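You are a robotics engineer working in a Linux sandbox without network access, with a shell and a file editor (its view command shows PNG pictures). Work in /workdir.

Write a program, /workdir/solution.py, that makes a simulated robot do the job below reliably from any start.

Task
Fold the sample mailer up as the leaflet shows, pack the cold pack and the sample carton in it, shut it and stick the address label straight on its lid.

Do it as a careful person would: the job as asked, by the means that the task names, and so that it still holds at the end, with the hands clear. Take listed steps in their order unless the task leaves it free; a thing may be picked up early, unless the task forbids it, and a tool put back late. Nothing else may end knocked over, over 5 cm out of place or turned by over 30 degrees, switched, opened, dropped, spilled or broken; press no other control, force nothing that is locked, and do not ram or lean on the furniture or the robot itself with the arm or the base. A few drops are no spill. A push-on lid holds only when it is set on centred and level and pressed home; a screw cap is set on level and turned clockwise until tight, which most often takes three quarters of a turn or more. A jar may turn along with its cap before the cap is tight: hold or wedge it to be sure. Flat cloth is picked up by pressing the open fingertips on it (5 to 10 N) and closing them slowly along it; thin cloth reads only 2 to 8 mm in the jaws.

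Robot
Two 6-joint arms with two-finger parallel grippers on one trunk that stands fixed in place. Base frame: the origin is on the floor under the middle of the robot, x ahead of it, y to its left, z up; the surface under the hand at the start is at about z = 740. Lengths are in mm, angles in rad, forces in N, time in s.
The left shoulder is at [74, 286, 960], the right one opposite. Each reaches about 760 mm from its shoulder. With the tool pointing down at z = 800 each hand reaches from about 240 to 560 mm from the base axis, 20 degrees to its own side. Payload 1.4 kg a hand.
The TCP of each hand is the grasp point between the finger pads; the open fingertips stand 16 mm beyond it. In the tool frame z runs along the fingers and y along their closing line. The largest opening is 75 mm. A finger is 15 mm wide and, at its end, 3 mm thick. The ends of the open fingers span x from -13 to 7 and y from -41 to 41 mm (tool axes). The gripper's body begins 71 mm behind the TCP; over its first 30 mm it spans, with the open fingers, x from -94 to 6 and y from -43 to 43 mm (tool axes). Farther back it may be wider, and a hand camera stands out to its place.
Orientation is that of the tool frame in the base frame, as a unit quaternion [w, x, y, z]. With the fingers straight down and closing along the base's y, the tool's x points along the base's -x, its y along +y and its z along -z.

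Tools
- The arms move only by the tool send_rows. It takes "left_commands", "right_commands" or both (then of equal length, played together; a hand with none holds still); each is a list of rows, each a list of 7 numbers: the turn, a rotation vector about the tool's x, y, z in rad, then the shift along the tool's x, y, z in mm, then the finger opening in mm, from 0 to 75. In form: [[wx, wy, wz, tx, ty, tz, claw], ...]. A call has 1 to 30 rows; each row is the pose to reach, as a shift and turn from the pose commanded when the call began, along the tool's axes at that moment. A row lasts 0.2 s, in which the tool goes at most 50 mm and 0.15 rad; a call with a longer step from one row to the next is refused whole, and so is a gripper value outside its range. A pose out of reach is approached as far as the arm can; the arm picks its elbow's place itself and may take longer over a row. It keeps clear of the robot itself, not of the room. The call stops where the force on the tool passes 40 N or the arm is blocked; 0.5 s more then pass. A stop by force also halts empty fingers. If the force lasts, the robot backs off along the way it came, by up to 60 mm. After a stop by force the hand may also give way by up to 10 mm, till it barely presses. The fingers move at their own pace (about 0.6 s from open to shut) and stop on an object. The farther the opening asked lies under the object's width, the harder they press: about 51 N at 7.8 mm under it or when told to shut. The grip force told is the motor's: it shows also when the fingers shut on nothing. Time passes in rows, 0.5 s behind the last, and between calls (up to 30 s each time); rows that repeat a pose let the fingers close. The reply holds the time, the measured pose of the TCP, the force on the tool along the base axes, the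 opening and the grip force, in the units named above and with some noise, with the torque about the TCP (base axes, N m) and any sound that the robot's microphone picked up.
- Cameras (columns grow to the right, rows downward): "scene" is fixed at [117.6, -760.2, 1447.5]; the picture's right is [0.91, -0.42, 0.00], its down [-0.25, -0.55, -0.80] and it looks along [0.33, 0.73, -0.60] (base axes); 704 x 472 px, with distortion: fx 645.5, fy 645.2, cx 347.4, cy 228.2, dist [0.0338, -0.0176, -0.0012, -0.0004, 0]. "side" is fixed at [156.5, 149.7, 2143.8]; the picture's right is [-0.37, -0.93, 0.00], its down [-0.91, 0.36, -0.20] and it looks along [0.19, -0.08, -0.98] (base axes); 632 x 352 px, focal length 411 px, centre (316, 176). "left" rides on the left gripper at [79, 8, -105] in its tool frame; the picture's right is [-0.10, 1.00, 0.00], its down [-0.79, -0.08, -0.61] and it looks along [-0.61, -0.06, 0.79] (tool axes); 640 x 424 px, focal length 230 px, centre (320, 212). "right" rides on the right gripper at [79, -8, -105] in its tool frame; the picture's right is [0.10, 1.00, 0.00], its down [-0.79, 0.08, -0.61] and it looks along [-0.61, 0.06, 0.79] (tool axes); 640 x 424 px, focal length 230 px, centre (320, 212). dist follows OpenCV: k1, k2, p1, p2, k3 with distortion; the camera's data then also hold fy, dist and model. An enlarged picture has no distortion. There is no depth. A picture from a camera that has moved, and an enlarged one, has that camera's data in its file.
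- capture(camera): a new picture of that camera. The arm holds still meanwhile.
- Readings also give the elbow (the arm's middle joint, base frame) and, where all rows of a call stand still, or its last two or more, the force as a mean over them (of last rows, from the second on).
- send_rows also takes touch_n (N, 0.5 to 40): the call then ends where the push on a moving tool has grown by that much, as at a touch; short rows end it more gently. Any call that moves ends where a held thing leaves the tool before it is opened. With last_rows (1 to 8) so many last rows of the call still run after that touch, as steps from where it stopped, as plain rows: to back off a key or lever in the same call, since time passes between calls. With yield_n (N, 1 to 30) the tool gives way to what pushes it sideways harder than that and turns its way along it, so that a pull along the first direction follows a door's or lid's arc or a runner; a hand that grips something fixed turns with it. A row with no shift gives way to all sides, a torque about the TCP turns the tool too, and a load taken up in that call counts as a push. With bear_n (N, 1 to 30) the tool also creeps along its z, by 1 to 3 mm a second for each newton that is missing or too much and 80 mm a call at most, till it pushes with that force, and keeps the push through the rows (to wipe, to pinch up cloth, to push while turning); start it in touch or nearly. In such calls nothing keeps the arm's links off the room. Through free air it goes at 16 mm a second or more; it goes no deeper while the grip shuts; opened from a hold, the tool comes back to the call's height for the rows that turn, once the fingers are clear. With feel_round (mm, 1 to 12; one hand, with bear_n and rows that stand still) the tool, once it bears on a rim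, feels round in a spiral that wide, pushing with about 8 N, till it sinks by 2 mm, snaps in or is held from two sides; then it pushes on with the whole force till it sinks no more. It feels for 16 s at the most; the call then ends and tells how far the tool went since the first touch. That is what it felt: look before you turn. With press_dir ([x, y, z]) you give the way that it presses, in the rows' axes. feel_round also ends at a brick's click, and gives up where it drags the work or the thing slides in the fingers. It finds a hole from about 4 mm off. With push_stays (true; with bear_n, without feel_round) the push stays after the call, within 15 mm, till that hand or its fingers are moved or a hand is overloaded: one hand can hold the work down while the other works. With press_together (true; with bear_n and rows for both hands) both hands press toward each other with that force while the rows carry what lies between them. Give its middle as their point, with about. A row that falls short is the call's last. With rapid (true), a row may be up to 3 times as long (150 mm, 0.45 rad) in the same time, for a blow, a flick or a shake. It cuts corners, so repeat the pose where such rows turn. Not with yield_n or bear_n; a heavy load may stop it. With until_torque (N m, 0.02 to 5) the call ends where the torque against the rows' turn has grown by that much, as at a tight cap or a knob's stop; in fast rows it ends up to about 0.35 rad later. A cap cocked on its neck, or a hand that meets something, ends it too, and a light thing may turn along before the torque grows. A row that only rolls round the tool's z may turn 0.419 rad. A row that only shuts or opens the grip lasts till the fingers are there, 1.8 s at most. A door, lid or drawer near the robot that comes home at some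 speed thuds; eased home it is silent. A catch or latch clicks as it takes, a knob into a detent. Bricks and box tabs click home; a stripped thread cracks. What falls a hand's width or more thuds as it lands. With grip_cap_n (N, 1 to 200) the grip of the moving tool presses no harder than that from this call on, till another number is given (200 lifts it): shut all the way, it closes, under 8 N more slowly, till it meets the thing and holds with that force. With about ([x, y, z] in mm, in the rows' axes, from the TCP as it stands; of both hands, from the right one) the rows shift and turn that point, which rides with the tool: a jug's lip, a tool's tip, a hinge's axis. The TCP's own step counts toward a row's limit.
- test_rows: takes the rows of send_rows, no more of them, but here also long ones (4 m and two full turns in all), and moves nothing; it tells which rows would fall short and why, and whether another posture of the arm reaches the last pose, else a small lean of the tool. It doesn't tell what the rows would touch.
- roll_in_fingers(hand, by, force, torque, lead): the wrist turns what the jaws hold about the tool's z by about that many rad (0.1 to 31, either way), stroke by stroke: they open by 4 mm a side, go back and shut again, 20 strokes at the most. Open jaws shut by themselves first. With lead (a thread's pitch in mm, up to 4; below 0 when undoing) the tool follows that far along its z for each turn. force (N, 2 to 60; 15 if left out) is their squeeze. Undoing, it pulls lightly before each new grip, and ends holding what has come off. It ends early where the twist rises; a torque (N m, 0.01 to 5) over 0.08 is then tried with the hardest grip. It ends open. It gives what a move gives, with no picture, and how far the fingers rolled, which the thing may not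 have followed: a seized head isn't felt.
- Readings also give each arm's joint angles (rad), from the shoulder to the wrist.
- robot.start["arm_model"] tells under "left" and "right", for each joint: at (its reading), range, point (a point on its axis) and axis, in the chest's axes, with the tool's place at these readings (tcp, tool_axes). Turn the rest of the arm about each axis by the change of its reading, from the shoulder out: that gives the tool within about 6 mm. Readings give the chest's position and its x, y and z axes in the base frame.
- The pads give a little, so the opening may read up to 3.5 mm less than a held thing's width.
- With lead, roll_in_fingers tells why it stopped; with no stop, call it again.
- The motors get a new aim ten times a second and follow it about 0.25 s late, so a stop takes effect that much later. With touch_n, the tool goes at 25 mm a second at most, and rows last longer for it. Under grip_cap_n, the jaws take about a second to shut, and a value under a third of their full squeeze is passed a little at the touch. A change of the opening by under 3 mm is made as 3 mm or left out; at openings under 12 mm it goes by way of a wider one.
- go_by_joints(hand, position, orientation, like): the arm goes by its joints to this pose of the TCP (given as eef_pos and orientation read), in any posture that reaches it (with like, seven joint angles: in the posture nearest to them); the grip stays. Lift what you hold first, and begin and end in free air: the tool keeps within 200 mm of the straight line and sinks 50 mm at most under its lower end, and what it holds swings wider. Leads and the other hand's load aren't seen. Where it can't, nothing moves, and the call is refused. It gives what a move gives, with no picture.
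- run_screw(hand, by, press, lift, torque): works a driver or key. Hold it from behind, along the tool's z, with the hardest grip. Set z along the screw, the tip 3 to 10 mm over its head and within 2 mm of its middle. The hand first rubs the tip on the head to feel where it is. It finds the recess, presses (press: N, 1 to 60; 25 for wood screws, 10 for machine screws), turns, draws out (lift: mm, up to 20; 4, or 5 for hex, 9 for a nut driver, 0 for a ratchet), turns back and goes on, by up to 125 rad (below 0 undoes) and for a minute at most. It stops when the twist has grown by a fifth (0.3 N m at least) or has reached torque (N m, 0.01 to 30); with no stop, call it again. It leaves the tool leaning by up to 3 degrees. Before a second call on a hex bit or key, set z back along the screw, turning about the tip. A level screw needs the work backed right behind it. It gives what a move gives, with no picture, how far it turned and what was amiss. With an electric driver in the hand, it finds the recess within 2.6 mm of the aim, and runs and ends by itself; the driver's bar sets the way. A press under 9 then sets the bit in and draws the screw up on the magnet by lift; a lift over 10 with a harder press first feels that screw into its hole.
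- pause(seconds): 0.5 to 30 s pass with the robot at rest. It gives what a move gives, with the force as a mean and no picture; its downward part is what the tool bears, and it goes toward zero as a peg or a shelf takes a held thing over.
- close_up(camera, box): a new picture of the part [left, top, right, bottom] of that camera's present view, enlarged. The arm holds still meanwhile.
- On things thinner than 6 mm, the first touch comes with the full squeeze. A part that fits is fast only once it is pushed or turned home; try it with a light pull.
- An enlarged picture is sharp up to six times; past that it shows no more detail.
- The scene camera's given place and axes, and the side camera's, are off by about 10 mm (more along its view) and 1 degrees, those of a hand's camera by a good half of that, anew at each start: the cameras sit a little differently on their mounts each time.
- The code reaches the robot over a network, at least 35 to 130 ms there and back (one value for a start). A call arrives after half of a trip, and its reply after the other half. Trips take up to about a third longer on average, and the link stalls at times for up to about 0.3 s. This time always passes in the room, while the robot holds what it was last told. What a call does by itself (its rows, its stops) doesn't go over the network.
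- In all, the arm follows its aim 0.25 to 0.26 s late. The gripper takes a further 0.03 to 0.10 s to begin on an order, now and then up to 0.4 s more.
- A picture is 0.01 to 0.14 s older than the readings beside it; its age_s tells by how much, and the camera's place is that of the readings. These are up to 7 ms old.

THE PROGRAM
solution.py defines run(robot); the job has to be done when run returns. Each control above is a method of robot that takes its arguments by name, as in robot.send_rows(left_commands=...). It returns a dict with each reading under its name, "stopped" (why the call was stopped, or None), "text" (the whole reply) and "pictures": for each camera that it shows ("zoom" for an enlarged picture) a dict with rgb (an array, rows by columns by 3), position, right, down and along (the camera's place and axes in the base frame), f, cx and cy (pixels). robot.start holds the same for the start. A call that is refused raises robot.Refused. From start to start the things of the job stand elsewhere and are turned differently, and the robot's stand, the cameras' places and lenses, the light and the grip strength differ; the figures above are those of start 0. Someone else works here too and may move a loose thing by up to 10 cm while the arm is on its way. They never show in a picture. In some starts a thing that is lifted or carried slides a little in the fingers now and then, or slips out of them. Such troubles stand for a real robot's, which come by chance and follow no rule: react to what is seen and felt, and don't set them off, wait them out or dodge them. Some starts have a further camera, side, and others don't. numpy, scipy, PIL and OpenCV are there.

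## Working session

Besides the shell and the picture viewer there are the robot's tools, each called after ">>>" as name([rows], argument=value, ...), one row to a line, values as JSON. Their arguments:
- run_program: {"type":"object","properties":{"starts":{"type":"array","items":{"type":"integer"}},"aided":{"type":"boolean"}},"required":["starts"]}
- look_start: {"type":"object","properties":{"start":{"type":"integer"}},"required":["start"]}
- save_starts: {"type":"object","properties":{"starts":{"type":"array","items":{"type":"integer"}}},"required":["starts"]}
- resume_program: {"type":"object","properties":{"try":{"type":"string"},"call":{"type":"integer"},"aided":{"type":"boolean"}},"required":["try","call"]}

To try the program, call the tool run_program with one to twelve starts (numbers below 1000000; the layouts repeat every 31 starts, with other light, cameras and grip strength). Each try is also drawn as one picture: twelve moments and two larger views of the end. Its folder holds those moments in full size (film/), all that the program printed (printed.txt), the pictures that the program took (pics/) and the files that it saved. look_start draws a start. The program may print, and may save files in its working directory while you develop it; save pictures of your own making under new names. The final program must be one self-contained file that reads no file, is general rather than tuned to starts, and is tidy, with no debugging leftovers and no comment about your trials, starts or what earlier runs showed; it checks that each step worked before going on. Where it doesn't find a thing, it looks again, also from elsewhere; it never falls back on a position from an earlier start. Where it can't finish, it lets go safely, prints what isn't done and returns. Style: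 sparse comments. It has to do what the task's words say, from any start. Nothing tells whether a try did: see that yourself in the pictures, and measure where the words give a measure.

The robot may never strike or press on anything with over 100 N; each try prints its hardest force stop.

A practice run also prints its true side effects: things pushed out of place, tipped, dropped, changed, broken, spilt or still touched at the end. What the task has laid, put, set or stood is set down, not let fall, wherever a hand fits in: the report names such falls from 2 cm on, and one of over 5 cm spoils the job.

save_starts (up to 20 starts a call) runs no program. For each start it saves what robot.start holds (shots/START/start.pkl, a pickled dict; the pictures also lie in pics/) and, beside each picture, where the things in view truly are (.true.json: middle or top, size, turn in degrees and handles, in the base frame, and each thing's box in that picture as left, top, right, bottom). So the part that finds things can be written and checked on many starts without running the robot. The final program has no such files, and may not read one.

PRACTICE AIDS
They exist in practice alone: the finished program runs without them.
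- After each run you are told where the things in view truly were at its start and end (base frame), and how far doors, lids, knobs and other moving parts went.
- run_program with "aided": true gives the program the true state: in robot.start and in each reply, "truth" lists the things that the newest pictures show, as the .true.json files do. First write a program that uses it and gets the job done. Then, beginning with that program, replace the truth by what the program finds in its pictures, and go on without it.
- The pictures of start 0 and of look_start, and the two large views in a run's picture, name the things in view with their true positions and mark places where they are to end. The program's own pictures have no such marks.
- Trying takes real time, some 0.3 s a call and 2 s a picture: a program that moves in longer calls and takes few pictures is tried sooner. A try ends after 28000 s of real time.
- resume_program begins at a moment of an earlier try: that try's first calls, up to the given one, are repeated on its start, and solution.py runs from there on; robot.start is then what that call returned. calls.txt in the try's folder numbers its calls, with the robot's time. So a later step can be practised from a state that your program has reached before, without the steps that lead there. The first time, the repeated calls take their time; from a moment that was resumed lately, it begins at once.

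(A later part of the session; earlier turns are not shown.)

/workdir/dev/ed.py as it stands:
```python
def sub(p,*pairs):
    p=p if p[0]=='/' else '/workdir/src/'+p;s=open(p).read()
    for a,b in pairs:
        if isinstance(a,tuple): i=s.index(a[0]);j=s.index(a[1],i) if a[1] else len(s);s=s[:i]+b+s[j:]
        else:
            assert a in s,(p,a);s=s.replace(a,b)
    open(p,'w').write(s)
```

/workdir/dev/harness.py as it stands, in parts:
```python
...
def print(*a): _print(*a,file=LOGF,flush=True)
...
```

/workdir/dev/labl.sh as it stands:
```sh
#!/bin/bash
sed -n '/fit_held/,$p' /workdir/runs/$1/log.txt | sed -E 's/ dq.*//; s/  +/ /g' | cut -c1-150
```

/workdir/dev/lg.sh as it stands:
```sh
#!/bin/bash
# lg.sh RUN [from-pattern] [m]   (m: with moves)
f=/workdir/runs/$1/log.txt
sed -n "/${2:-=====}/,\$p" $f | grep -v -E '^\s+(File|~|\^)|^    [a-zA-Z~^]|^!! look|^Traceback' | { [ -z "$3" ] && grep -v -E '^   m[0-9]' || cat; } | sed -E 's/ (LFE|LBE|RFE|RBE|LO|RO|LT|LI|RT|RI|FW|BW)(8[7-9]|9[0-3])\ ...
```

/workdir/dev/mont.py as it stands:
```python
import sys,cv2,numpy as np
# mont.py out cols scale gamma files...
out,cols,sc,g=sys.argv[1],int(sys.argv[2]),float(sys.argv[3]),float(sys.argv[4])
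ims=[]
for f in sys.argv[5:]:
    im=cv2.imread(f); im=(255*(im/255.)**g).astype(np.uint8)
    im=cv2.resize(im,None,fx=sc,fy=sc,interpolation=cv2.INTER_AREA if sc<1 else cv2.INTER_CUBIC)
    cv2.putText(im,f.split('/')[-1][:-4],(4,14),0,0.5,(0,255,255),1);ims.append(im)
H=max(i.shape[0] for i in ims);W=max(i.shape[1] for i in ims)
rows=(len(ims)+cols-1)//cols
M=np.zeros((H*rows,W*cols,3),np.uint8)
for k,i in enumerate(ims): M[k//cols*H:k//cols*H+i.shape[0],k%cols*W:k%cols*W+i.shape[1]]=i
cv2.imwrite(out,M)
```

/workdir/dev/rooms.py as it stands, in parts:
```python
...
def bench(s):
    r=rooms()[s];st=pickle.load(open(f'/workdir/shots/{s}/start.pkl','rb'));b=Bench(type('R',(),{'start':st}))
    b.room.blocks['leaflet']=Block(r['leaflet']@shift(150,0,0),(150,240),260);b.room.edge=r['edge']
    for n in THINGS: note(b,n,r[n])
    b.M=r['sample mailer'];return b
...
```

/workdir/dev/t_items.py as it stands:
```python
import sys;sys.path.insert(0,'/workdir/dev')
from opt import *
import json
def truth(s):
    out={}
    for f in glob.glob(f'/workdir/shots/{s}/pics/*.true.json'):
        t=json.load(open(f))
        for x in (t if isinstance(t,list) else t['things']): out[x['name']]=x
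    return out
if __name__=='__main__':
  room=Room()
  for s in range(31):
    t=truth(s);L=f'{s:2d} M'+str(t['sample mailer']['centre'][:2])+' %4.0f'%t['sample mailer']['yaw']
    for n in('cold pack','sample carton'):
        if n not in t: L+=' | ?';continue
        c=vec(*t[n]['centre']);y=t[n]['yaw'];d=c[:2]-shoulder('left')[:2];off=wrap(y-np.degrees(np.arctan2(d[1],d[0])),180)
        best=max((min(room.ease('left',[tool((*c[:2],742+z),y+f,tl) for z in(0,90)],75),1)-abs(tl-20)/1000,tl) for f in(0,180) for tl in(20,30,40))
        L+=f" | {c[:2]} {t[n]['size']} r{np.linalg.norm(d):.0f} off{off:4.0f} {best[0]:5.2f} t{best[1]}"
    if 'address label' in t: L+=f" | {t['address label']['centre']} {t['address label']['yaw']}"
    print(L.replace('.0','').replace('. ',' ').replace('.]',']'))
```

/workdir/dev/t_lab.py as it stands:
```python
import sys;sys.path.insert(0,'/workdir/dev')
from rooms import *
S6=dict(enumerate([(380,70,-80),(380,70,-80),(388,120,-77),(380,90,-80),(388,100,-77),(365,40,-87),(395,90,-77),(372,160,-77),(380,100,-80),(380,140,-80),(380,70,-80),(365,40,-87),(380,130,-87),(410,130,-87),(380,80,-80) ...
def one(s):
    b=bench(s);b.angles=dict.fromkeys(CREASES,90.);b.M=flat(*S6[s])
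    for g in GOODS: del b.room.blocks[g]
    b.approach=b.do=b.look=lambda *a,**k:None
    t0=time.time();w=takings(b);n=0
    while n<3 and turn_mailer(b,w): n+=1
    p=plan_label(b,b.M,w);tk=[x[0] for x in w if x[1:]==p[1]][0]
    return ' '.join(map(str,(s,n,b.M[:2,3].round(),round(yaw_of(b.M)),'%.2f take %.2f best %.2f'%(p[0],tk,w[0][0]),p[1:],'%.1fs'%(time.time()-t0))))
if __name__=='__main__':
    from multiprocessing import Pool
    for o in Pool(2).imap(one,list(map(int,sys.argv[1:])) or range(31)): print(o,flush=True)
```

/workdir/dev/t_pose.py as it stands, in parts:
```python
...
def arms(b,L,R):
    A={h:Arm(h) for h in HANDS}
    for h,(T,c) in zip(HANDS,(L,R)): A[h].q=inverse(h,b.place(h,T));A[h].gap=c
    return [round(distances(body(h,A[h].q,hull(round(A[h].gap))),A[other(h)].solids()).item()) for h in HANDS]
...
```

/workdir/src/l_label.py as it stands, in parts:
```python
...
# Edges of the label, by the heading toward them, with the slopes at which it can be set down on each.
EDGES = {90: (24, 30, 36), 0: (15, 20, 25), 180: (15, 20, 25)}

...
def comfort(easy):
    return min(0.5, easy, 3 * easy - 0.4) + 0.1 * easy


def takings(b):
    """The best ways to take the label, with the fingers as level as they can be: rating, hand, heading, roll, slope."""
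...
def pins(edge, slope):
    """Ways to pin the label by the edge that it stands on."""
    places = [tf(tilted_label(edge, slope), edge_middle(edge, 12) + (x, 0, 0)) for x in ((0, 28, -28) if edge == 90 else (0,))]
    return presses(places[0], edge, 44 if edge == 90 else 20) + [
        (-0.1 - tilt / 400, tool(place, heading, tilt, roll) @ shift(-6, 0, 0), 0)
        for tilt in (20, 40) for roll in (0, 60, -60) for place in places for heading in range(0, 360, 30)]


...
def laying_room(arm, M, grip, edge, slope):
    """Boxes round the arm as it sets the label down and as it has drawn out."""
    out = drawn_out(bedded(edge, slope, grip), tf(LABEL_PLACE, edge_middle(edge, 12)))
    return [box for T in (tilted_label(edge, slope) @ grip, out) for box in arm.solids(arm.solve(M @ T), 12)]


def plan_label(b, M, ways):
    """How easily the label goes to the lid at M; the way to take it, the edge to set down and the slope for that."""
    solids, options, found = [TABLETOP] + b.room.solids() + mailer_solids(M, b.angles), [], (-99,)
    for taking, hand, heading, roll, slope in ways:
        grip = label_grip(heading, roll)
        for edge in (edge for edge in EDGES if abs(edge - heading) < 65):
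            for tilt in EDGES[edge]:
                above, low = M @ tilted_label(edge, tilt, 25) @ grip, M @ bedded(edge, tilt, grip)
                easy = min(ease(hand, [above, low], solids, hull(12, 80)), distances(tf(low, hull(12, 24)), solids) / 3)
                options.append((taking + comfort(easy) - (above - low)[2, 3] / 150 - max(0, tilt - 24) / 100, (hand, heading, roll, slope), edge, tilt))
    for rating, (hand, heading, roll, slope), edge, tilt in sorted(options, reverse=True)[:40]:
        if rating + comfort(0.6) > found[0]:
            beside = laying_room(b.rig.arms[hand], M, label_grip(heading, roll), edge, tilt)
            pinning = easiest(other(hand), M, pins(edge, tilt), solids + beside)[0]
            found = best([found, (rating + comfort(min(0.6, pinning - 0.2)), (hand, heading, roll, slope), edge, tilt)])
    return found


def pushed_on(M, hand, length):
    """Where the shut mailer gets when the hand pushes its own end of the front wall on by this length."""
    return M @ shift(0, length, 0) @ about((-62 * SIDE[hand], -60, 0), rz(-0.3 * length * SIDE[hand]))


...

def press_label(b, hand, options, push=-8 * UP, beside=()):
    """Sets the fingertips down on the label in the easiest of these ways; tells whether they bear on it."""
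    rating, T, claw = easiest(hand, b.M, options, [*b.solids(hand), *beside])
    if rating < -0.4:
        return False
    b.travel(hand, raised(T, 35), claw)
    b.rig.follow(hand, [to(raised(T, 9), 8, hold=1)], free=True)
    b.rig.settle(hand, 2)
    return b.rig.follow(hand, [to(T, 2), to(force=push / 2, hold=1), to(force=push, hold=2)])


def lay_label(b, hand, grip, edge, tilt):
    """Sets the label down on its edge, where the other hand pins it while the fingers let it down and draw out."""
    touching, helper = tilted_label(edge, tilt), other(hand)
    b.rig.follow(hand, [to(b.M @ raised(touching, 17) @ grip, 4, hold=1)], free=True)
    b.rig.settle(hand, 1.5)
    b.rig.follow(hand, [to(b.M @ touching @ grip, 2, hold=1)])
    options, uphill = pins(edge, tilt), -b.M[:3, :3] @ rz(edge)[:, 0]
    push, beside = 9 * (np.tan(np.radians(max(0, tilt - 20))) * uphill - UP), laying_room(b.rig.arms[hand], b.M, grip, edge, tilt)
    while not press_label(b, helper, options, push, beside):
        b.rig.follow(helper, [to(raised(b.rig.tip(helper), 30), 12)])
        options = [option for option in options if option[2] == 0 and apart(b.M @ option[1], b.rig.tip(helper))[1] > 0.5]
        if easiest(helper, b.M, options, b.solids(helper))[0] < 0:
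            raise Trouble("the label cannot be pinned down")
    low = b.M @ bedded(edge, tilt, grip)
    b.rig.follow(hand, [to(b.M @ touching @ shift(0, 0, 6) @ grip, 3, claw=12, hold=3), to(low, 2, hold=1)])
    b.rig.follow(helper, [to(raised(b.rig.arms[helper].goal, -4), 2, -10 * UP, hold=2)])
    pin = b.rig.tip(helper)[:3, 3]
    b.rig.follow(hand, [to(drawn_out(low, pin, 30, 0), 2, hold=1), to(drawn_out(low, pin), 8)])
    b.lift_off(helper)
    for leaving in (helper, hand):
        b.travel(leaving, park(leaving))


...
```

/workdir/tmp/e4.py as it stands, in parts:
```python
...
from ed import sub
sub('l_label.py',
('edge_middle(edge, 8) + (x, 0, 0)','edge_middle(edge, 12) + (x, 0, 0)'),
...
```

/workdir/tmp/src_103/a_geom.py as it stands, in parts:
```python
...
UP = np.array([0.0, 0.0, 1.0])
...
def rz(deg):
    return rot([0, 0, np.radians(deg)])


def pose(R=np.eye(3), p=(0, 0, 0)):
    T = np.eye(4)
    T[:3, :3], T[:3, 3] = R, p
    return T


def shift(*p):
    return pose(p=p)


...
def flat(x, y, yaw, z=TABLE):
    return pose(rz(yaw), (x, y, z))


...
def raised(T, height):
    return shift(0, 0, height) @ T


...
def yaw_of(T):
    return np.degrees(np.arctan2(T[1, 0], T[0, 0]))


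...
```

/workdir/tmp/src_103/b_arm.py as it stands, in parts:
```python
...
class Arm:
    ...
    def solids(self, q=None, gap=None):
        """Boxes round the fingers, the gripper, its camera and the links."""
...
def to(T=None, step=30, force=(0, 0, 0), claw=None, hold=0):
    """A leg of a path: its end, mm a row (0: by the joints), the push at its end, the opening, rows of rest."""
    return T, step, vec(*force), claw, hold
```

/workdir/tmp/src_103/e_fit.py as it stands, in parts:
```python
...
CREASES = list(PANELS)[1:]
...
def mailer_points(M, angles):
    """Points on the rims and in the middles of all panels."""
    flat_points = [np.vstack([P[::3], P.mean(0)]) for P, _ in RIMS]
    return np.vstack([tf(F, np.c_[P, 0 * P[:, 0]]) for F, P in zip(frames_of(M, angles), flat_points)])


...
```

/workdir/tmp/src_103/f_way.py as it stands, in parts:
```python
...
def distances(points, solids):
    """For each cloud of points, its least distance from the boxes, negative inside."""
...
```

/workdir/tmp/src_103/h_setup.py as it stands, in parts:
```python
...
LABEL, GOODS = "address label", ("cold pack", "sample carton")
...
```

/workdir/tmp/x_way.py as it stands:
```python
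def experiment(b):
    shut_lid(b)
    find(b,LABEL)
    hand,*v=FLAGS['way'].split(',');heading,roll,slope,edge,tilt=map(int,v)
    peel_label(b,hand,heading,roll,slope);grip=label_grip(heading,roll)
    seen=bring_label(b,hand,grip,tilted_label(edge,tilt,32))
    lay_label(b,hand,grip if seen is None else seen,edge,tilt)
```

View /workdir/tmp/m1.png

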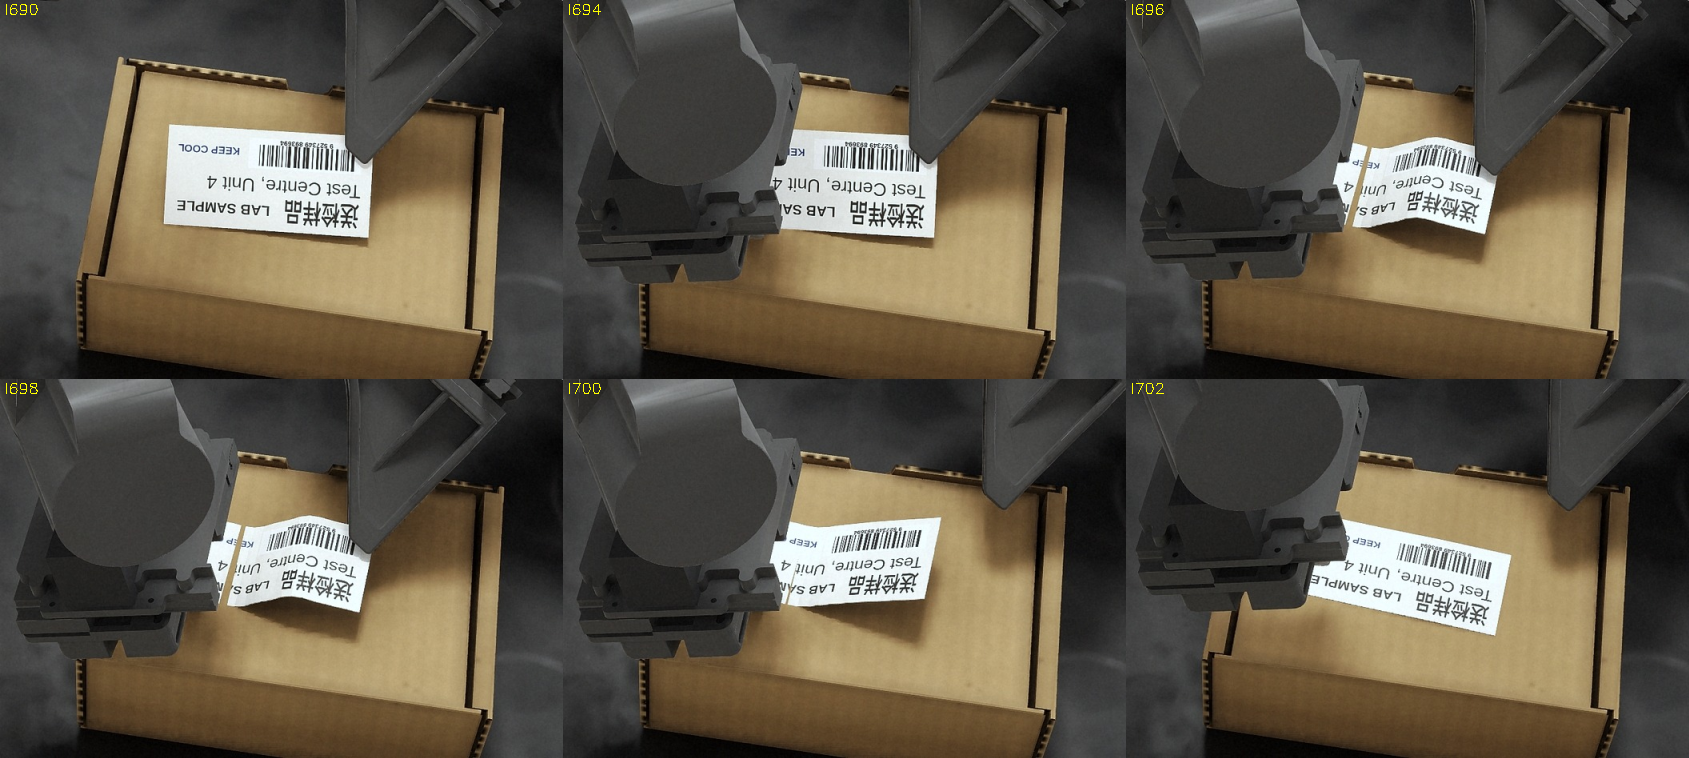

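```bash
cd /workdir; cat dev/rooms.py; cat > tmp/t2.py <<'EOF'
import sys;sys.path.insert(0,'/workdir/dev')
import rooms
from rooms import *
from t_lab import S6
import opt
G=plan_label.__globals__
G['EDGES'][90]=(24,)
def one(s):
    b=bench(s);b.angles=dict.fromkeys(CREASES,90.);b.M=flat(*S6[s])
    for g in GOODS: del b.room.blocks[g]
    w=takings(b);o='layout %d label %s\n'%(s,(b.things[LABEL][:2,3].round(),round(yaw_of(b.things[LABEL]))))
    for turn in (-36,-18,0,18,36):
        o+='%4d'%turn
        for dy in (0,30,60,90,120):
            M=b.M@shift(0,dy,0)@pose(rz(turn))
            d=distances(mailer_points(M,b.angles),b.room.solids())
            p=plan_label(b,M,w) if d>25 else None
            o+=' | %5.2f %s%3d %3d'%(p[0],p[1][0][0],p[1][1],p[2]) if p else ' | %14s'%'-'
        o+='\n'
    return o
if __name__=='__main__':
    from multiprocessing import Pool
    for o in Pool(2).imap(one,list(map(int,sys.argv[1:]))): print(o,flush=True)
EOF
time python tmp/t2.py 3 4 9 12 13 14 20 22 24 30
```

```text
import sys,time;sys.path.insert(0,'/workdir/dev')
from t_items import *
import pickle,os
def rooms():
    if not os.path.exists('/workdir/tmp/rooms.pkl'):
        R={}
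        for s in range(31):
            st=pickle.load(open(f'/workdir/shots/{s}/start.pkl','rb'));t=truth(s);b=Bench(type('R',(),{'start':st}))
            V=list(b.rig.lenses.values())
            R[s]=dict(leaflet=find_leaflet(V)[1],edge=find_table_edge(V)[1],**{n:flat(*t[n]['centre'][:2],t[n]['yaw']) for n in list(THINGS)+['sample mailer']})
        pickle.dump(R,open('/workdir/tmp/rooms.pkl','wb'))
    return pickle.load(open('/workdir/tmp/rooms.pkl','rb'))
def bench(s):
    r=rooms()[s];st=pickle.load(open(f'/workdir/shots/{s}/start.pkl','rb'));b=Bench(type('R',(),{'start':st}))
    b.room.blocks['leaflet']=Block(r['leaflet']@shift(150,0,0),(150,240),260);b.room.edge=r['edge']
    for n in THINGS: note(b,n,r[n])
    b.M=r['sample mailer'];return b
if __name__=='__main__':
    import PIL.Image,PIL.ImageDraw as D
    im=PIL.Image.new('RGB',(8*230,4*270),'white');d=D.Draw(im)
    for s in range(31):
        b=bench(s);ox,oy=s%8*230,s//8*270
        f=lambda P:[(ox+115-p[1]/5.6,oy+230-p[0]/4.2) for p in P]
        f=lambda P:[(ox+115-p[1]/5,oy+230-p[0]/5) for p in P]
        for n,k in b.room.blocks.items():
            d.polygon(f(tf(k.place,np.pad(rectangle(-1,1,-1,1)*k.half,((0,0),(0,1))))),outline='blue')
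        d.polygon(f(tf(b.things[LABEL],corners_of(LABEL)[1::2])),outline='red')
        d.polygon(f(tf(flat(400,40,-90),np.pad(OUTLINE,((0,0),(0,1))))),outline='orange')
        d.line(f(tf(b.room.edge,[(0,-500,0),(0,500,0)])),fill='gray');d.text((ox+5,oy+5),str(s),fill='black')
        print(s,'label',b.things[LABEL][:2,3].round(),round(yaw_of(b.things[LABEL])),'leaflet',rooms()[s]['leaflet'][:2,3].round(),round(yaw_of(rooms()[s]['leaflet'])),'edge',b.room.edge[:2,3].round(),round(yaw_of(b.room.edge)))
    im.save('/workdir/tmp/m.png')
layout 3 label (array([ 432., -361.]), -118)
 -36 |  1.45 l 45  90 |  1.47 l 50  90 |  1.48 l 55  90 |  1.47 l 55  90 |  1.46 l 55  90
 -18 |  1.06 r150 180 |  1.09 r150 180 |  1.18 l 85  90 |  1.42 l 75  90 |  1.47 l 50  90
   0 |  1.14 r150 180 |  1.14 r150 180 |  1.24 l 75  90 |  1.38 l 75  90 |  1.42 l 60  90
  18 |  1.14 r150 180 |  1.14 r150 180 |  1.26 l 65  90 |  1.14 r150 180 |  1.21 l 50  90
  36 |  1.13 r145 180 |  1.13 r145 180 |  1.14 r 75  90 |  1.36 l 45  90 |  1.13 r 75  90

layout 4 label (array([ 655., -391.]), -56)
 -36 |  0.69 r 95  90 |  1.43 r100  90 |  1.47 r100  90 |  1.35 r100  90 |  1.21 r105  90
 -18 |  0.46 r 75  90 |  1.34 r 85  90 |  1.48 r100  90 |  1.48 r100  90 |  1.47 r100  90
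   0 |  1.25 r105  90 |  1.40 r100  90 |  1.48 r100  90 |  1.48 r100  90 |  1.48 r100  90
  18 |  1.49 r 90  90 |  1.49 r 90  90 |  1.49 r 85  90 |  1.49 r 85  90 |  1.49 r 85  90
  36 |  1.49 r 85  90 |  1.49 r 85  90 |  1.49 r 85  90 |  1.49 r 85  90 |  1.49 r 85  90

layout 9 label (array([ 582., -142.]), -130)
 -36 |  1.17 l 55  90 |  1.27 l 60  90 |  1.45 r110  90 |  1.38 r110  90 |  1.30 l 85  90
 -18 | -0.53 l 60  90 |  1.09 l120  90 |  1.44 r110  90 |  1.46 r110  90 |  1.46 r110  90
   0 |  0.70 l110  90 |  1.03 r100  90 |  1.46 r110  90 |  1.46 r110  90 |  1.46 r110  90
  18 |  1.43 r 95  90 |  1.46 r110  90 |  1.46 r110  90 |  1.46 r110  90 |  1.46 r110  90
  36 |  1.46 r110  90 |  1.46 r110  90 |  1.46 r110  90 |  1.46 r110  90 |  1.46 r110  90

layout 12 label (array([ 513., -202.]), -122)
 -36 |  1.25 l 35   0 |  1.28 l 80  90 |  1.37 l 75  90 |  1.45 l 75  90 |  1.48 l 85  90
 -18 |  1.25 l 35   0 |  1.25 l 35   0 |  1.46 l105  90 |  1.48 l105  90 |  1.48 l105  90
   0 |  1.20 l 35   0 |  1.21 l 35   0 |  1.41 l 75  90 |  1.35 r 95  90 |  1.35 r 95  90
  18 |  0.68 l 95  90 |  1.01 r100  90 |  1.39 r 90  90 |  1.39 r 90  90 |  1.39 r 90  90
  36 |  0.81 r100  90 |  1.36 r 90  90 |  1.39 r 90  90 |  1.39 r 90  90 |  1.39 r 90  90

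layout 13 label (array([ 547., -182.]), -103)
 -36 |  1.41 l 80  90 |  1.47 l 70  90 |  1.49 l 70  90 |  1.50 l 80  90 |  1.50 l105  90
 -18 |  1.25 r155 180 |  1.47 l105  90 |  1.49 l105  90 |  1.49 l105  90 |  1.48 l 90  90
   0 |  1.31 r155 180 |  1.46 l 70  90 |  1.45 l 85  90 |  1.45 l 85  90 |  1.31 r155 180
  18 |  1.31 r155 180 |  1.36 r 80  90 |  1.36 r 80  90 |  1.30 r 85  90 |  1.28 r155 180
  36 |  1.31 r155 180 |  1.37 r 75  90 |  1.36 r 80  90 |  1.36 r 80  90 |  1.36 r 80  90

layout 14 label (array([ 482., -318.]), -96)
 -36 |  1.45 l 45  90 |  1.45 l 50  90 |  1.45 l 50  90 |  1.45 l 50  90 |  1.44 l 50  90
 -18 |  1.19 l 35   0 |  1.19 l 35   0 |  1.19 l 35   0 |  1.38 l 45  90 |  1.45 l 50  90
   0 |  1.15 l 25   0 |  1.19 r135 180 |  1.23 r135 180 |  1.26 l 60  90 |  1.36 l 55  90
  18 |  1.23 r135 180 |  1.23 r135 180 |  1.23 r135 180 |  1.27 l 55  90 |  1.23 r135 180
  36 |  1.23 r135 180 |  1.23 r135 180 |  1.23 r135 180 |  1.45 l 45  90 |  1.26 l -5   0

layout 20 label (array([ 302., -342.]), -54)
 -36 | -0.05 l 30   0 |  0.22 r100  90 |  0.13 r130 180 |  0.55 r125  90 |  0.55 r125  90
 -18 | -0.05 l 30   0 | -0.05 l 30   0 |  0.51 r125  90 |  0.53 r125  90 |  0.55 r125  90
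   0 |  0.39 r130  90 |  0.61 r125  90 |  0.61 r125  90 |  0.61 r125  90 |  0.61 r125  90
  18 |  0.61 r125  90 |  0.61 r125  90 |  0.61 r125  90 |  0.61 r125  90 |  0.61 r125  90
  36 |  0.61 r125  90 |  0.61 r125  90 |  0.61 r125  90 |  0.61 r125  90 |  0.61 r125  90

layout 22 label (array([ 528., -309.]), -102)
 -36 |  1.30 l 45  90 |  1.45 l 55  90 |  1.47 l 55  90 |  1.47 l 55  90 |  1.46 l 55  90
 -18 |  1.15 r145 180 |  1.22 r145 180 |  1.25 r145 180 |  1.28 l 60  90 |  1.45 l 55  90
   0 |  1.25 r145 180 |  1.29 r145 180 |  1.29 r145 180 |  1.34 l 60  90 |  1.43 l 60  90
  18 |  1.29 r145 180 |  1.29 r145 180 |  1.29 r145 180 |  1.30 l 55  90 |  1.29 r145 180
  36 |  1.29 r145 180 |  1.28 r145 180 |  1.28 r145 180 |  1.30 l 45  90 |  1.28 r140 180

layout 24 label (array([ 475., -290.]), -114)
 -36 |  1.39 l 50  90 |  1.46 l 55  90 |  1.49 l 60  90 |  1.49 l 65  90 |  1.49 l 85  90
 -18 |  1.20 l 35   0 |  1.20 r155 180 |  1.43 l 90  90 |  1.46 l 85  90 |  1.49 l 85  90
   0 |  1.23 r155 180 |  1.23 r155 180 |  1.43 l 70  90 |  1.45 l 75  90 |  1.45 l 65  90
  18 |  1.23 r155 180 |  1.23 r155 180 |  1.35 l 65  90 |  1.25 r 75  90 |  1.24 r 75  90
  36 |  1.22 r155 180 |  1.22 r155 180 |  1.27 r 75  90 |  1.27 r 75  90 |  1.25 r 75  90

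layout 30 label (array([ 487., -287.]), -110)
 -36 |  1.42 l 50  90 |  1.47 l 55  90 |  1.48 l 60  90 |  1.48 l 65  90 |  1.49 l 85  90
 -18 |  1.20 l 35   0 |  1.20 r150 180 |  1.41 l 95  90 |  1.45 l 85  90 |  1.48 l 85  90
   0 |  1.24 r150 180 |  1.24 r150 180 |  1.37 l 70  90 |  1.45 l 75  90 |  1.25 l 65  90
  18 |  1.24 r150 180 |  1.24 r150 180 |  1.33 l 65  90 |  1.24 r150 180 |  1.24 r150 180
  36 |  1.23 r150 180 |  1.23 r150 180 |  1.23 r150 180 |  1.09 r 70  90 |  1.11 l 35   0

real	0m47.842s
user	1m30.031s
sys	0m0.117s
```

```bash
cd /workdir; cat > tmp/e.py <<'EOF'
import sys;sys.path.insert(0,'/workdir/dev')
from ed import *
sub('l_label.py',
("EDGES = {90: (24, 30, 36), 0: (15, 20, 25), 180: (15, 20, 25)}","EDGES = {90: (24, 30), 0: (15, 20, 25), 180: (15, 20, 25)}"),
("""                options.append((taking + comfort(easy) - (above - low)[2, 3] / 150 - max(0, tilt - 24) / 100, (hand, heading, roll, slope), edge, tilt))
""","""                merit = -tilt / 200 - 0.1 * (edge == 90) - 0.4 * (tilt > 25)
                options.append((taking + comfort(easy) + merit, (hand, heading, roll, slope), edge, tilt))
"""),
("def press_label(b, hand, options, push=-8 * UP, beside=()):","def press_label(b, hand, options, beside=()):"),
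("to(force=push / 2, hold=1), to(force=push, hold=2)","to(force=-5 * UP, hold=1), to(force=-9 * UP, hold=2)"),
("""    options, uphill = pins(edge, tilt), -b.M[:3, :3] @ rz(edge)[:, 0]
    push, beside = 9 * (np.tan(np.radians(max(0, tilt - 20))) * uphill - UP), laying_room(b.rig.arms[hand], b.M, grip, edge, tilt)
    while not press_label(b, helper, options, push, beside):
""","""    options, beside = pins(edge, tilt), laying_room(b.rig.arms[hand], b.M, grip, edge, tilt)
    while not press_label(b, helper, options, beside):
"""),
("to(raised(b.rig.arms[helper].goal, -4), 2, -10 * UP, hold=2)","to(raised(b.rig.arms[helper].goal, -4), 2, -9 * UP, hold=2)"),
)
EOF
python tmp/e.py; python dev/t_lab.py;  python dev/build.py dev quiet lab way=right,130,-90,15,90,24 runs/100_start60/ck_8.pkl tmp/x_way.py
```

```text
0 0 [380.  70.] -80 1.36 take 0.36 best 0.49 (('left', 25, 90, 9), 0, 25) 2.1s
1 0 [380.  70.] -80 1.43 take 0.37 best 0.48 (('right', 155, -90, 9), 180, 20) 2.1s
2 0 [388. 120.] -77 1.11 take 0.11 best 0.44 (('left', 25, 90, 18), 0, 25) 1.9s
3 0 [380.  90.] -80 1.31 take 0.25 best 0.53 (('right', 150, -90, 12), 180, 20) 2.4s
4 1 [405. 113.] -68 1.43 take 0.52 best 0.53 (('right', 95, -90, 3), 90, 24) 5.8s
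5 0 [365.  40.] -87 1.46 take 0.44 best 0.44 (('right', 150, -90, 3), 180, 25) 2.5s
6 0 [395.  90.] -77 1.56 take 0.53 best 0.53 (('right', 140, -90, 3), 180, 25) 2.4s
7 0 [372. 160.] -77 1.04 take 0.25 best 0.33 (('right', 110, -90, 12), 90, 24) 2.1s
8 0 [380. 100.] -80 1.01 take 0.19 best 0.26 (('right', 110, -90, 15), 90, 24) 1.9s
9 1 [415. 162.] -62 1.42 take 0.48 best 0.53 (('right', 110, 90, 3), 90, 24) 11.4s
10 0 [380.  70.] -80 1.41 take 0.35 best 0.41 (('right', 155, -90, 9), 180, 20) 2.0s
11 1 [402.  57.] -69 1.40 take 0.48 best 0.49 (('right', 115, -90, 3), 90, 24) 4.0s
12 0 [380. 130.] -87 1.40 take 0.41 best 0.53 (('left', 35, 90, 6), 0, 25) 6.3s
13 0 [410. 130.] -87 1.48 take 0.42 best 0.53 (('right', 155, -90, 6), 180, 20) 2.4s
14 0 [380.  80.] -80 1.35 take 0.36 best 0.53 (('left', 25, 90, 9), 0, 25) 2.3s
15 0 [380. 130.] -80 1.42 take 0.42 best 0.49 (('left', 25, 90, 6), 0, 25) 2.3s
16 0 [380. 130.] -80 1.51 take 0.51 best 0.53 (('left', 25, 90, 3), 0, 25) 1.7s
17 0 [380.  70.] -80 1.27 take 0.49 best 0.49 (('right', 110, -90, 3), 90, 24) 2.9s
18 0 [358.  30.] -90 1.29 take 0.29 best 0.29 (('right', 155, -90, 12), 180, 25) 4.6s
19 0 [380. 110.] -80 1.42 take 0.42 best 0.50 (('left', 25, 90, 6), 0, 25) 2.2s
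20 1 [398. 122.] -71 0.64 take -0.37 best -0.34 (('right', 130, -90, 33), 180, 25) 3.8s
21 0 [395. 140.] -74 1.43 take 0.43 best 0.43 (('left', 25, 90, 6), 0, 25) 2.8s
22 0 [380.  80.] -80 1.44 take 0.41 best 0.51 (('right', 145, -90, 6), 180, 25) 2.4s
23 0 [380. 110.] -80 1.40 take 0.40 best 0.52 (('left', 25, 90, 6), 0, 25) 2.3s
24 0 [380. 100.] -80 1.40 take 0.34 best 0.53 (('right', 155, -90, 9), 180, 20) 2.7s
25 0 [380. 110.] -80 1.52 take 0.52 best 0.53 (('left', 25, 90, 3), 0, 25) 1.9s
26 0 [425.  80.] -80 1.39 take 0.40 best 0.51 (('left', 30, 90, 6), 0, 25) 2.6s
27 0 [380. 110.] -80 1.50 take 0.44 best 0.53 (('right', 155, -90, 6), 180, 20) 2.2s
28 0 [380. 110.] -80 1.51 take 0.51 best 0.52 (('left', 25, 90, 3), 0, 25) 2.3s
29 0 [380.  70.] -80 1.50 take 0.44 best 0.48 (('right', 155, -90, 6), 180, 20) 2.1s
30 0 [380. 110.] -80 1.41 take 0.35 best 0.53 (('right', 150, -90, 9), 180, 20) 2.5s
```

>>> resume_program(try="100_start60", call=618, aided=true)

```text
start 60: the program ran to its end; ended at 1296 s after 83 calls; force stops 0; side effects: none; picture: runs/106_start60/film.png
truly, at the start (base frame, mm): sample mailer middle [295.0, -54.0, 741.0], turned -73.0 degrees; cold pack middle [515.0, 212.0, 749.0], turned -76.0 degrees; sample mailer inside top [299.0, -53.0, 743.0], turned -73.0 degrees; sample carton middle [273.0, 302.0, 749.0], turned 100.0 degrees; address label middle [561.0, -289.0, 816.0], turned -113.0 degrees; sample mailer right outer wall middle [331.0, -169.0, 741.0], turned to -0.0 degrees (shut 90.0, open 0.0); sample mailer right wall top middle [341.0, -202.0, 741.0], turned to 0.0 degrees (shut 90.0, open 0.0); sample mailer right front ear middle [243.0, -186.0, 741.0], turned to -0.0 degrees (shut 90.0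, open 0.0); sample mailer right back ear middle [413.0, -134.0, 741.0], turned to 0.0 degrees (shut 90.0, open 0.0); sample mailer front wall middle [209.0, -80.0, 741.0], turned to 0.0 degrees (shut 90.0, open 0.0); sample mailer left inner wall middle [240.0, 127.0, 741.0], turned to 0.0 degrees (shut 90.0, open 0.0); sample mailer back wall middle [382.0, -27.0, 741.0], turned to -0.0 degrees (shut 90.0, open 0.0); sample mailer right inner wall middle [351.0, -235.0, 741.0], turned to 0.0 degrees (shut 90.0, open 0.0); sample mailer left wall top middle [250.0, 94.0, 741.0], turned to 0.0 degrees (shut 90.0, open 0.0); sample mailer left back ear middle [348.0, 79.0, 741.0], turned to 0.0 degrees (shut 90.0, open 0.0); sample mailer left outer wall middle [260.0, 61.0, 741.0], turned to -0.0 degrees (shut 90.0, open 0.0)
truly, at the end (base frame, mm): sample mailer middle [384.0, 71.0, 741.0], turned -79.0 degrees; cold pack middle [392.0, 37.0, 752.0], turned 11.0 degrees; sample mailer inside top [388.0, 72.0, 743.0], turned -79.0 degrees; sample carton middle [383.0, 101.0, 752.0], turned -170.0 degrees; address label middle [391.0, 52.0, 804.0], turned -77.0 degrees; sample mailer left wall top middle [368.0, 155.0, 805.0], turned to 89.3 degrees (shut 90.0, open 0.0); sample mailer left outer wall middle [367.0, 158.0, 773.0], turned to 89.6 degrees (shut 90.0, open 0.0); sample mailer left inner wall middle [368.0, 151.0, 774.0], turned to 90.1 degrees (shut 90.0, open 0.0); sample mailer left back ear middle [399.0, 161.0, 771.0], turned to 89.5 degrees (shut 90.0, open 0.0); sample mailer left lid wing middle [371.0, 141.0, 779.0], turned to 103.1 degrees (shut 90.0, open 0.0)
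truly, parts that move: sample mailer right outer wall turns from 90 (shut) to 0 (open) degrees: -0 at the start, -0 to 89.8 on the way, 89.6 at the end; sample mailer right wall top turns from 90 (shut) to 0 (open) degrees: 0 at the start, 0 to 90 on the way, 89.8 at the end; sample mailer right front ear turns from 90 (shut) to 0 (open) degrees: -0 at the start, -0 to 89.6 on the way, 89.5 at the end; sample mailer right back ear turns from 90 (shut) to 0 (open) degrees: 0 at the start, 0 to 89.5 on the way, 89.5 at the end; sample mailer front wall turns from 90 (shut) to 0 (open) degrees: 0 at the start, 0 to 90.2 on the way, 89.2 at the end; sample mailer left inner wall turns from 90 (shut) to 0 (open) degrees: 0 at the start, 0 to 90.1 on the way, 90.1 at the end; sample mailer back wall turns from 90 (shut) to 0 (open) degrees: -0 at the start, -0 to 91.2 on the way, 91.2 at the end; sample mailer right inner wall turns from 90 (shut) to 0 (open) degrees: 0 at the start, 0 to 89.6 on the way, 89.5 at the end
[636] stop in lower_lid<shut_lid stopped in row 2 (left hand): the held thing left the tool; the commanded pose is now the measured one
done calls 701 pics 28 162s
```

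```bash
cd /workdir; dev/labl.sh 106_start60; python dev/mont.py tmp/m1.png 3 0.8 1 $(ls runs/106_start60/l[0-9]*.jpg | tail -6)
```

```text
 fit_held 684 (-5.8 3.0 1.1) true (-1.6 3.7 4.0) tilt 26
 m685 lay_label r [-57 -14 99] lag [-1 0 1] F [0 0 0] g0
 m685 settle 0 [ 0.3 -0.7 1.2] [ 0.3 -0.7 1.2]
 m686 lay_label r [-57 -14 82] lag [-1 -2 -1] F [0 0 0] g0
 label 687 [19.7 5.3 74. ] -0.8 tilt 24
 m688 press_label l [ 21 11 107] lag [ 1 -1 2] F [0 0 0] g0
 m689 press_label l [21 11 81] lag [ 0 0 -1] F [0 0 0] g0
 m689 settle 0 [ 0. 0.3 -0.9] [ 0. 0.3 -0.9]
 m690 press_label l [21 11 72] lag [1 2 1] F [ 0 0 -9] g0
 label 691 [19.7 5.3 73. ] 0.2 tilt 21
 m692 lay_label r [-57 -15 78] lag [1 0 1] F [0 0 0] g12
 label 693 [20.1 2.2 69. ] 2.2 tilt 2
 m694 lay_label l [21 11 68] lag [3 5 4] F [ 0 0 -9] g0
 label 695 [20.1 2.2 68. ] 2.2 tilt 2
 m696 lay_label r [-88 -32 93] lag [-1 1 0] F [0 0 0] g12
 label 697 [21.2 3. 64. ] 2.2 tilt 2
 m698 lay_label l [21 11 98] lag [-2 -1 0] F [0 0 0] g0
 label 699 [21.2 3. 64. ] 2.2 tilt 2
 m700 lay_label l [-423 -79 200] lag [-1 2 0] F [0 0 0] g0
 m701 lay_label r [-500 -253 200] lag [ 0 -1 1] F [0 0 0] g12
done
```

View /workdir/tmp/m1.png

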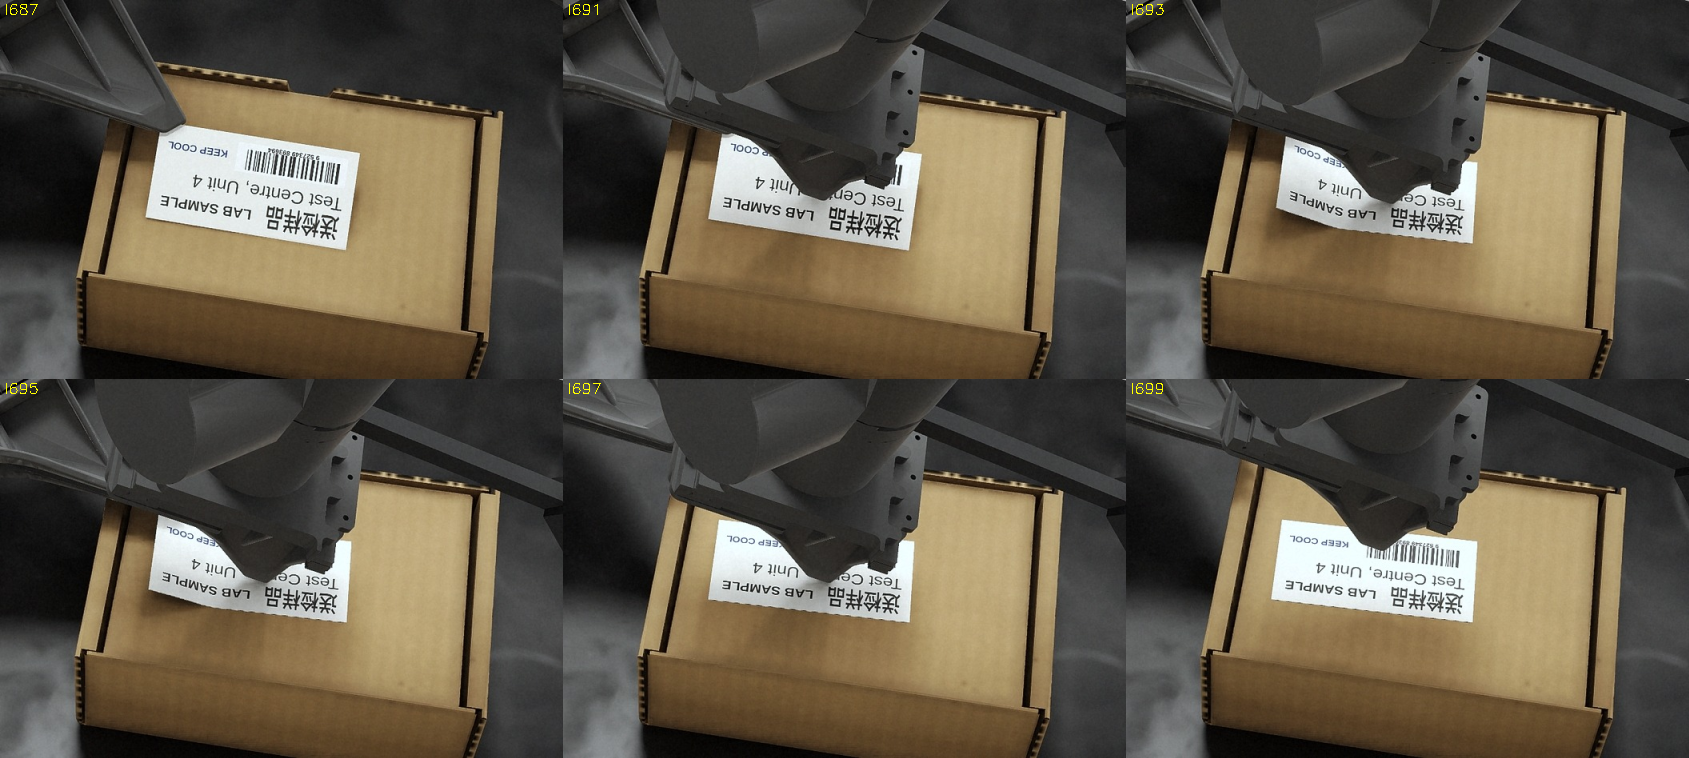

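```bash
cd /workdir; cat > tmp/t3.py <<'EOF'
import sys;sys.path.insert(0,'/workdir/dev')
from rooms import *
from t_lab import S6
for s in map(int,sys.argv[1:]):
    b=bench(s);b.angles=dict.fromkeys(CREASES,90.);b.M=flat(*S6[s])
    for g in GOODS: del b.room.blocks[g]
    w=takings(b);print(s,[('%.2f'%x[0],x[1][0])+x[2:] for x in w[:16]])
    for x in w[:12]: 
        p=plan_label(b,b.M,[x]);p2=plan_label(b,pushed_on(b.M,'right',30),[x]);print('   %.2f %.2f'%(p[0],p2[0]),p[1:],p2[2:])
EOF
python tmp/t3.py 20 2; dev/lg.sh 099_start20 "===== 9" m | sed -E 's/ dq.*//' | head -32
```

```text
20 [('-0.34', 'r', 125, -90, 27), ('-0.37', 'r', 130, -90, 33), ('-0.42', 'r', 125, 90, 18), ('-0.60', 'r', 120, -90, 33), ('-0.65', 'r', 120, 90, 12), ('-0.67', 'r', 100, 90, 9), ('-0.69', 'r', 80, -90, 3), ('-0.69', 'r', 130, 90, 21), ('-0.70', 'r', 135, -90, 33), ('-0.70', 'l', 30, -90, 6), ('-0.73', 'r', 85, -90, 3), ('-0.79', 'r', 115, -90, 15), ('-0.82', 'r', 70, -90, 12), ('-0.84', 'l', 30, 90, 15), ('-0.93', 'r', 115, 90, 6), ('-0.95', 'r', 135, 90, 24)]
   0.13 0.63 (('right', 125, -90, 27), 90, 30) (180, 25)
   0.35 0.64 (('right', 130, -90, 33), 90, 24) (180, 25)
   0.03 0.48 (('right', 125, 90, 18), 90, 30) (90, 24)
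   -0.14 0.33 (('right', 120, -90, 33), 90, 30) (90, 24)
   -0.18 0.27 (('right', 120, 90, 12), 90, 30) (90, 24)
   -1.36 -0.16 (('right', 100, 90, 9), 90, 30) (90, 30)
   -4.61 -0.66 (('right', 80, -90, 3), 90, 30) (90, 24)
   -0.28 0.13 (('right', 130, 90, 21), 90, 30) (90, 24)
   0.28 0.33 (('right', 135, -90, 33), 180, 25) (180, 25)
   -5.95 -6.20 (('left', 30, -90, 6), 90, 30) (90, 30)
   -3.28 -0.13 (('right', 85, -90, 3), 90, 24) (90, 24)
   -0.10 0.14 (('right', 115, -90, 15), 90, 24) (90, 24)
2 [('0.44', 'l', -5, -90, 3), ('0.34', 'r', 90, -90, 9), ('0.27', 'r', 95, -90, 9), ('0.26', 'r', 85, -90, 12), ('0.21', 'r', 100, -90, 12), ('0.20', 'r', 80, -90, 15), ('0.18', 'r', 105, -90, 15), ('0.18', 'r', 110, -90, 15), ('0.13', 'r', 75, -90, 18), ('0.11', 'r', 115, -90, 18), ('0.11', 'l', 25, 90, 18), ('0.07', 'l', 0, -90, 21), ('0.07', 'r', 70, -90, 21), ('0.07', 'l', 5, -90, 21), ('0.06', 'r', 25, 90, 21), ('0.04', 'l', 10, -90, 21)]
   -5.77 -1.75 (('left', -5, -90, 3), 0, 15) (0, 15)
   0.28 1.24 (('right', 90, -90, 9), 90, 24) (90, 24)
   0.39 1.17 (('right', 95, -90, 9), 90, 24) (90, 24)
   -0.53 1.05 (('right', 85, -90, 12), 90, 24) (90, 24)
   0.86 1.12 (('right', 100, -90, 12), 90, 24) (90, 24)
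   -1.55 0.80 (('right', 80, -90, 15), 90, 24) (90, 24)
   1.03 1.11 (('right', 105, -90, 15), 90, 24) (90, 24)
   1.08 1.09 (('right', 110, -90, 15), 90, 24) (90, 24)
   -2.85 0.14 (('right', 75, -90, 18), 90, 24) (90, 24)
   0.79 1.05 (('right', 115, -90, 18), 90, 24) (90, 24)
   1.11 1.01 (('left', 25, 90, 18), 0, 25) (0, 25)
   -3.30 -0.52 (('left', 0, -90, 21), 0, 15) (0, 15)
===== 9 sticking the label on
> stick_label 658
 m659 find l [-384 -78 200] lag [-1 1 -1] F [0 0 0] g60
 m660 find r [-421 -189 186] lag [0 1 -2] F [0 0 0] g60
 sight 661 find address label (313 -341 -53.6) true (314 -340 -53.8) z816 tilt 0
> turn_mailer 661
 gaps 60.0 60.2
> peel_label 661 right 120 -90 27
 m662 peel_label r [-489 -180 91] lag [3 0 3] F [0 0 0] g30
 m663 settle 1 [-0.5 2.6 2.8] [-0.5 -0.6 0.3]
 m664 peel_label r [-466 -163 76] lag [1 -1 0] F [0 0 0] g30
 m664 settle 0 [-1.2 0.8 0.1] [-1.2 0.8 0.1]
 m665 peel_label r [-466 -163 76] lag [-1 -5 -13] F [0 0 0] g0
 label 666 [423.3 -160.4 86. ] 21.1 tilt 22
 m667 peel_label r [-477 -171 128] lag [0 2 1] F [0 0 0] g0
 label 668 [438.6 -180. 113. ] 31.1 tilt 31
 gaps 60.0 0.0
 m669 bring_label r [-53 -8 115] lag [-3 2 -2] F [0 0 0] g0
 look 673 lies_still share 0.85 moved (-0.3 0.4 0.0) err (-0.4 0.2 -0.2) | LID91 TK88 LW103 RW89
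 m674 lookout l [-101 -7 215] lag [0 0 2] F [0 0 0] g60
 fit_held 675 (0.5 -0.8 2.6) true (0.4 -0.9 5.1) tilt 30
 m676 lay_label r [-52 -8 100] lag [4 0 1] F [0 0 0] g0
 m678 settle 2 [-0.6 4. 1.3] [-0.2 0.3 -0.3]
 m679 lay_label r [-52 -8 83] lag [-2 1 1] F [0 0 0] g0
 label 680 [12.8 1. 77. ] 2.1 tilt 30
 m681 press_label l [15 15 104] lag [3 1 4] F [0 0 0] g44
 m682 press_label l [15 15 78] lag [-1 -1 0] F [0 0 0] g44
 m682 settle 0 [-0.9 0.7 -0.1] [-0.9 0.7 -0.1]
 m683 press_label l [15 15 70] lag [-2 -1 1] F [0 0 -8] g44
 label 684 [11.8 1.2 76. ] 1.1 tilt 30
 m686 lay_label r [-81 -31 116] lag [0 -1 -5] F [0 0 0] g12
 label 687 [13.7 -4.3 65. ] 1.1 tilt 0
```

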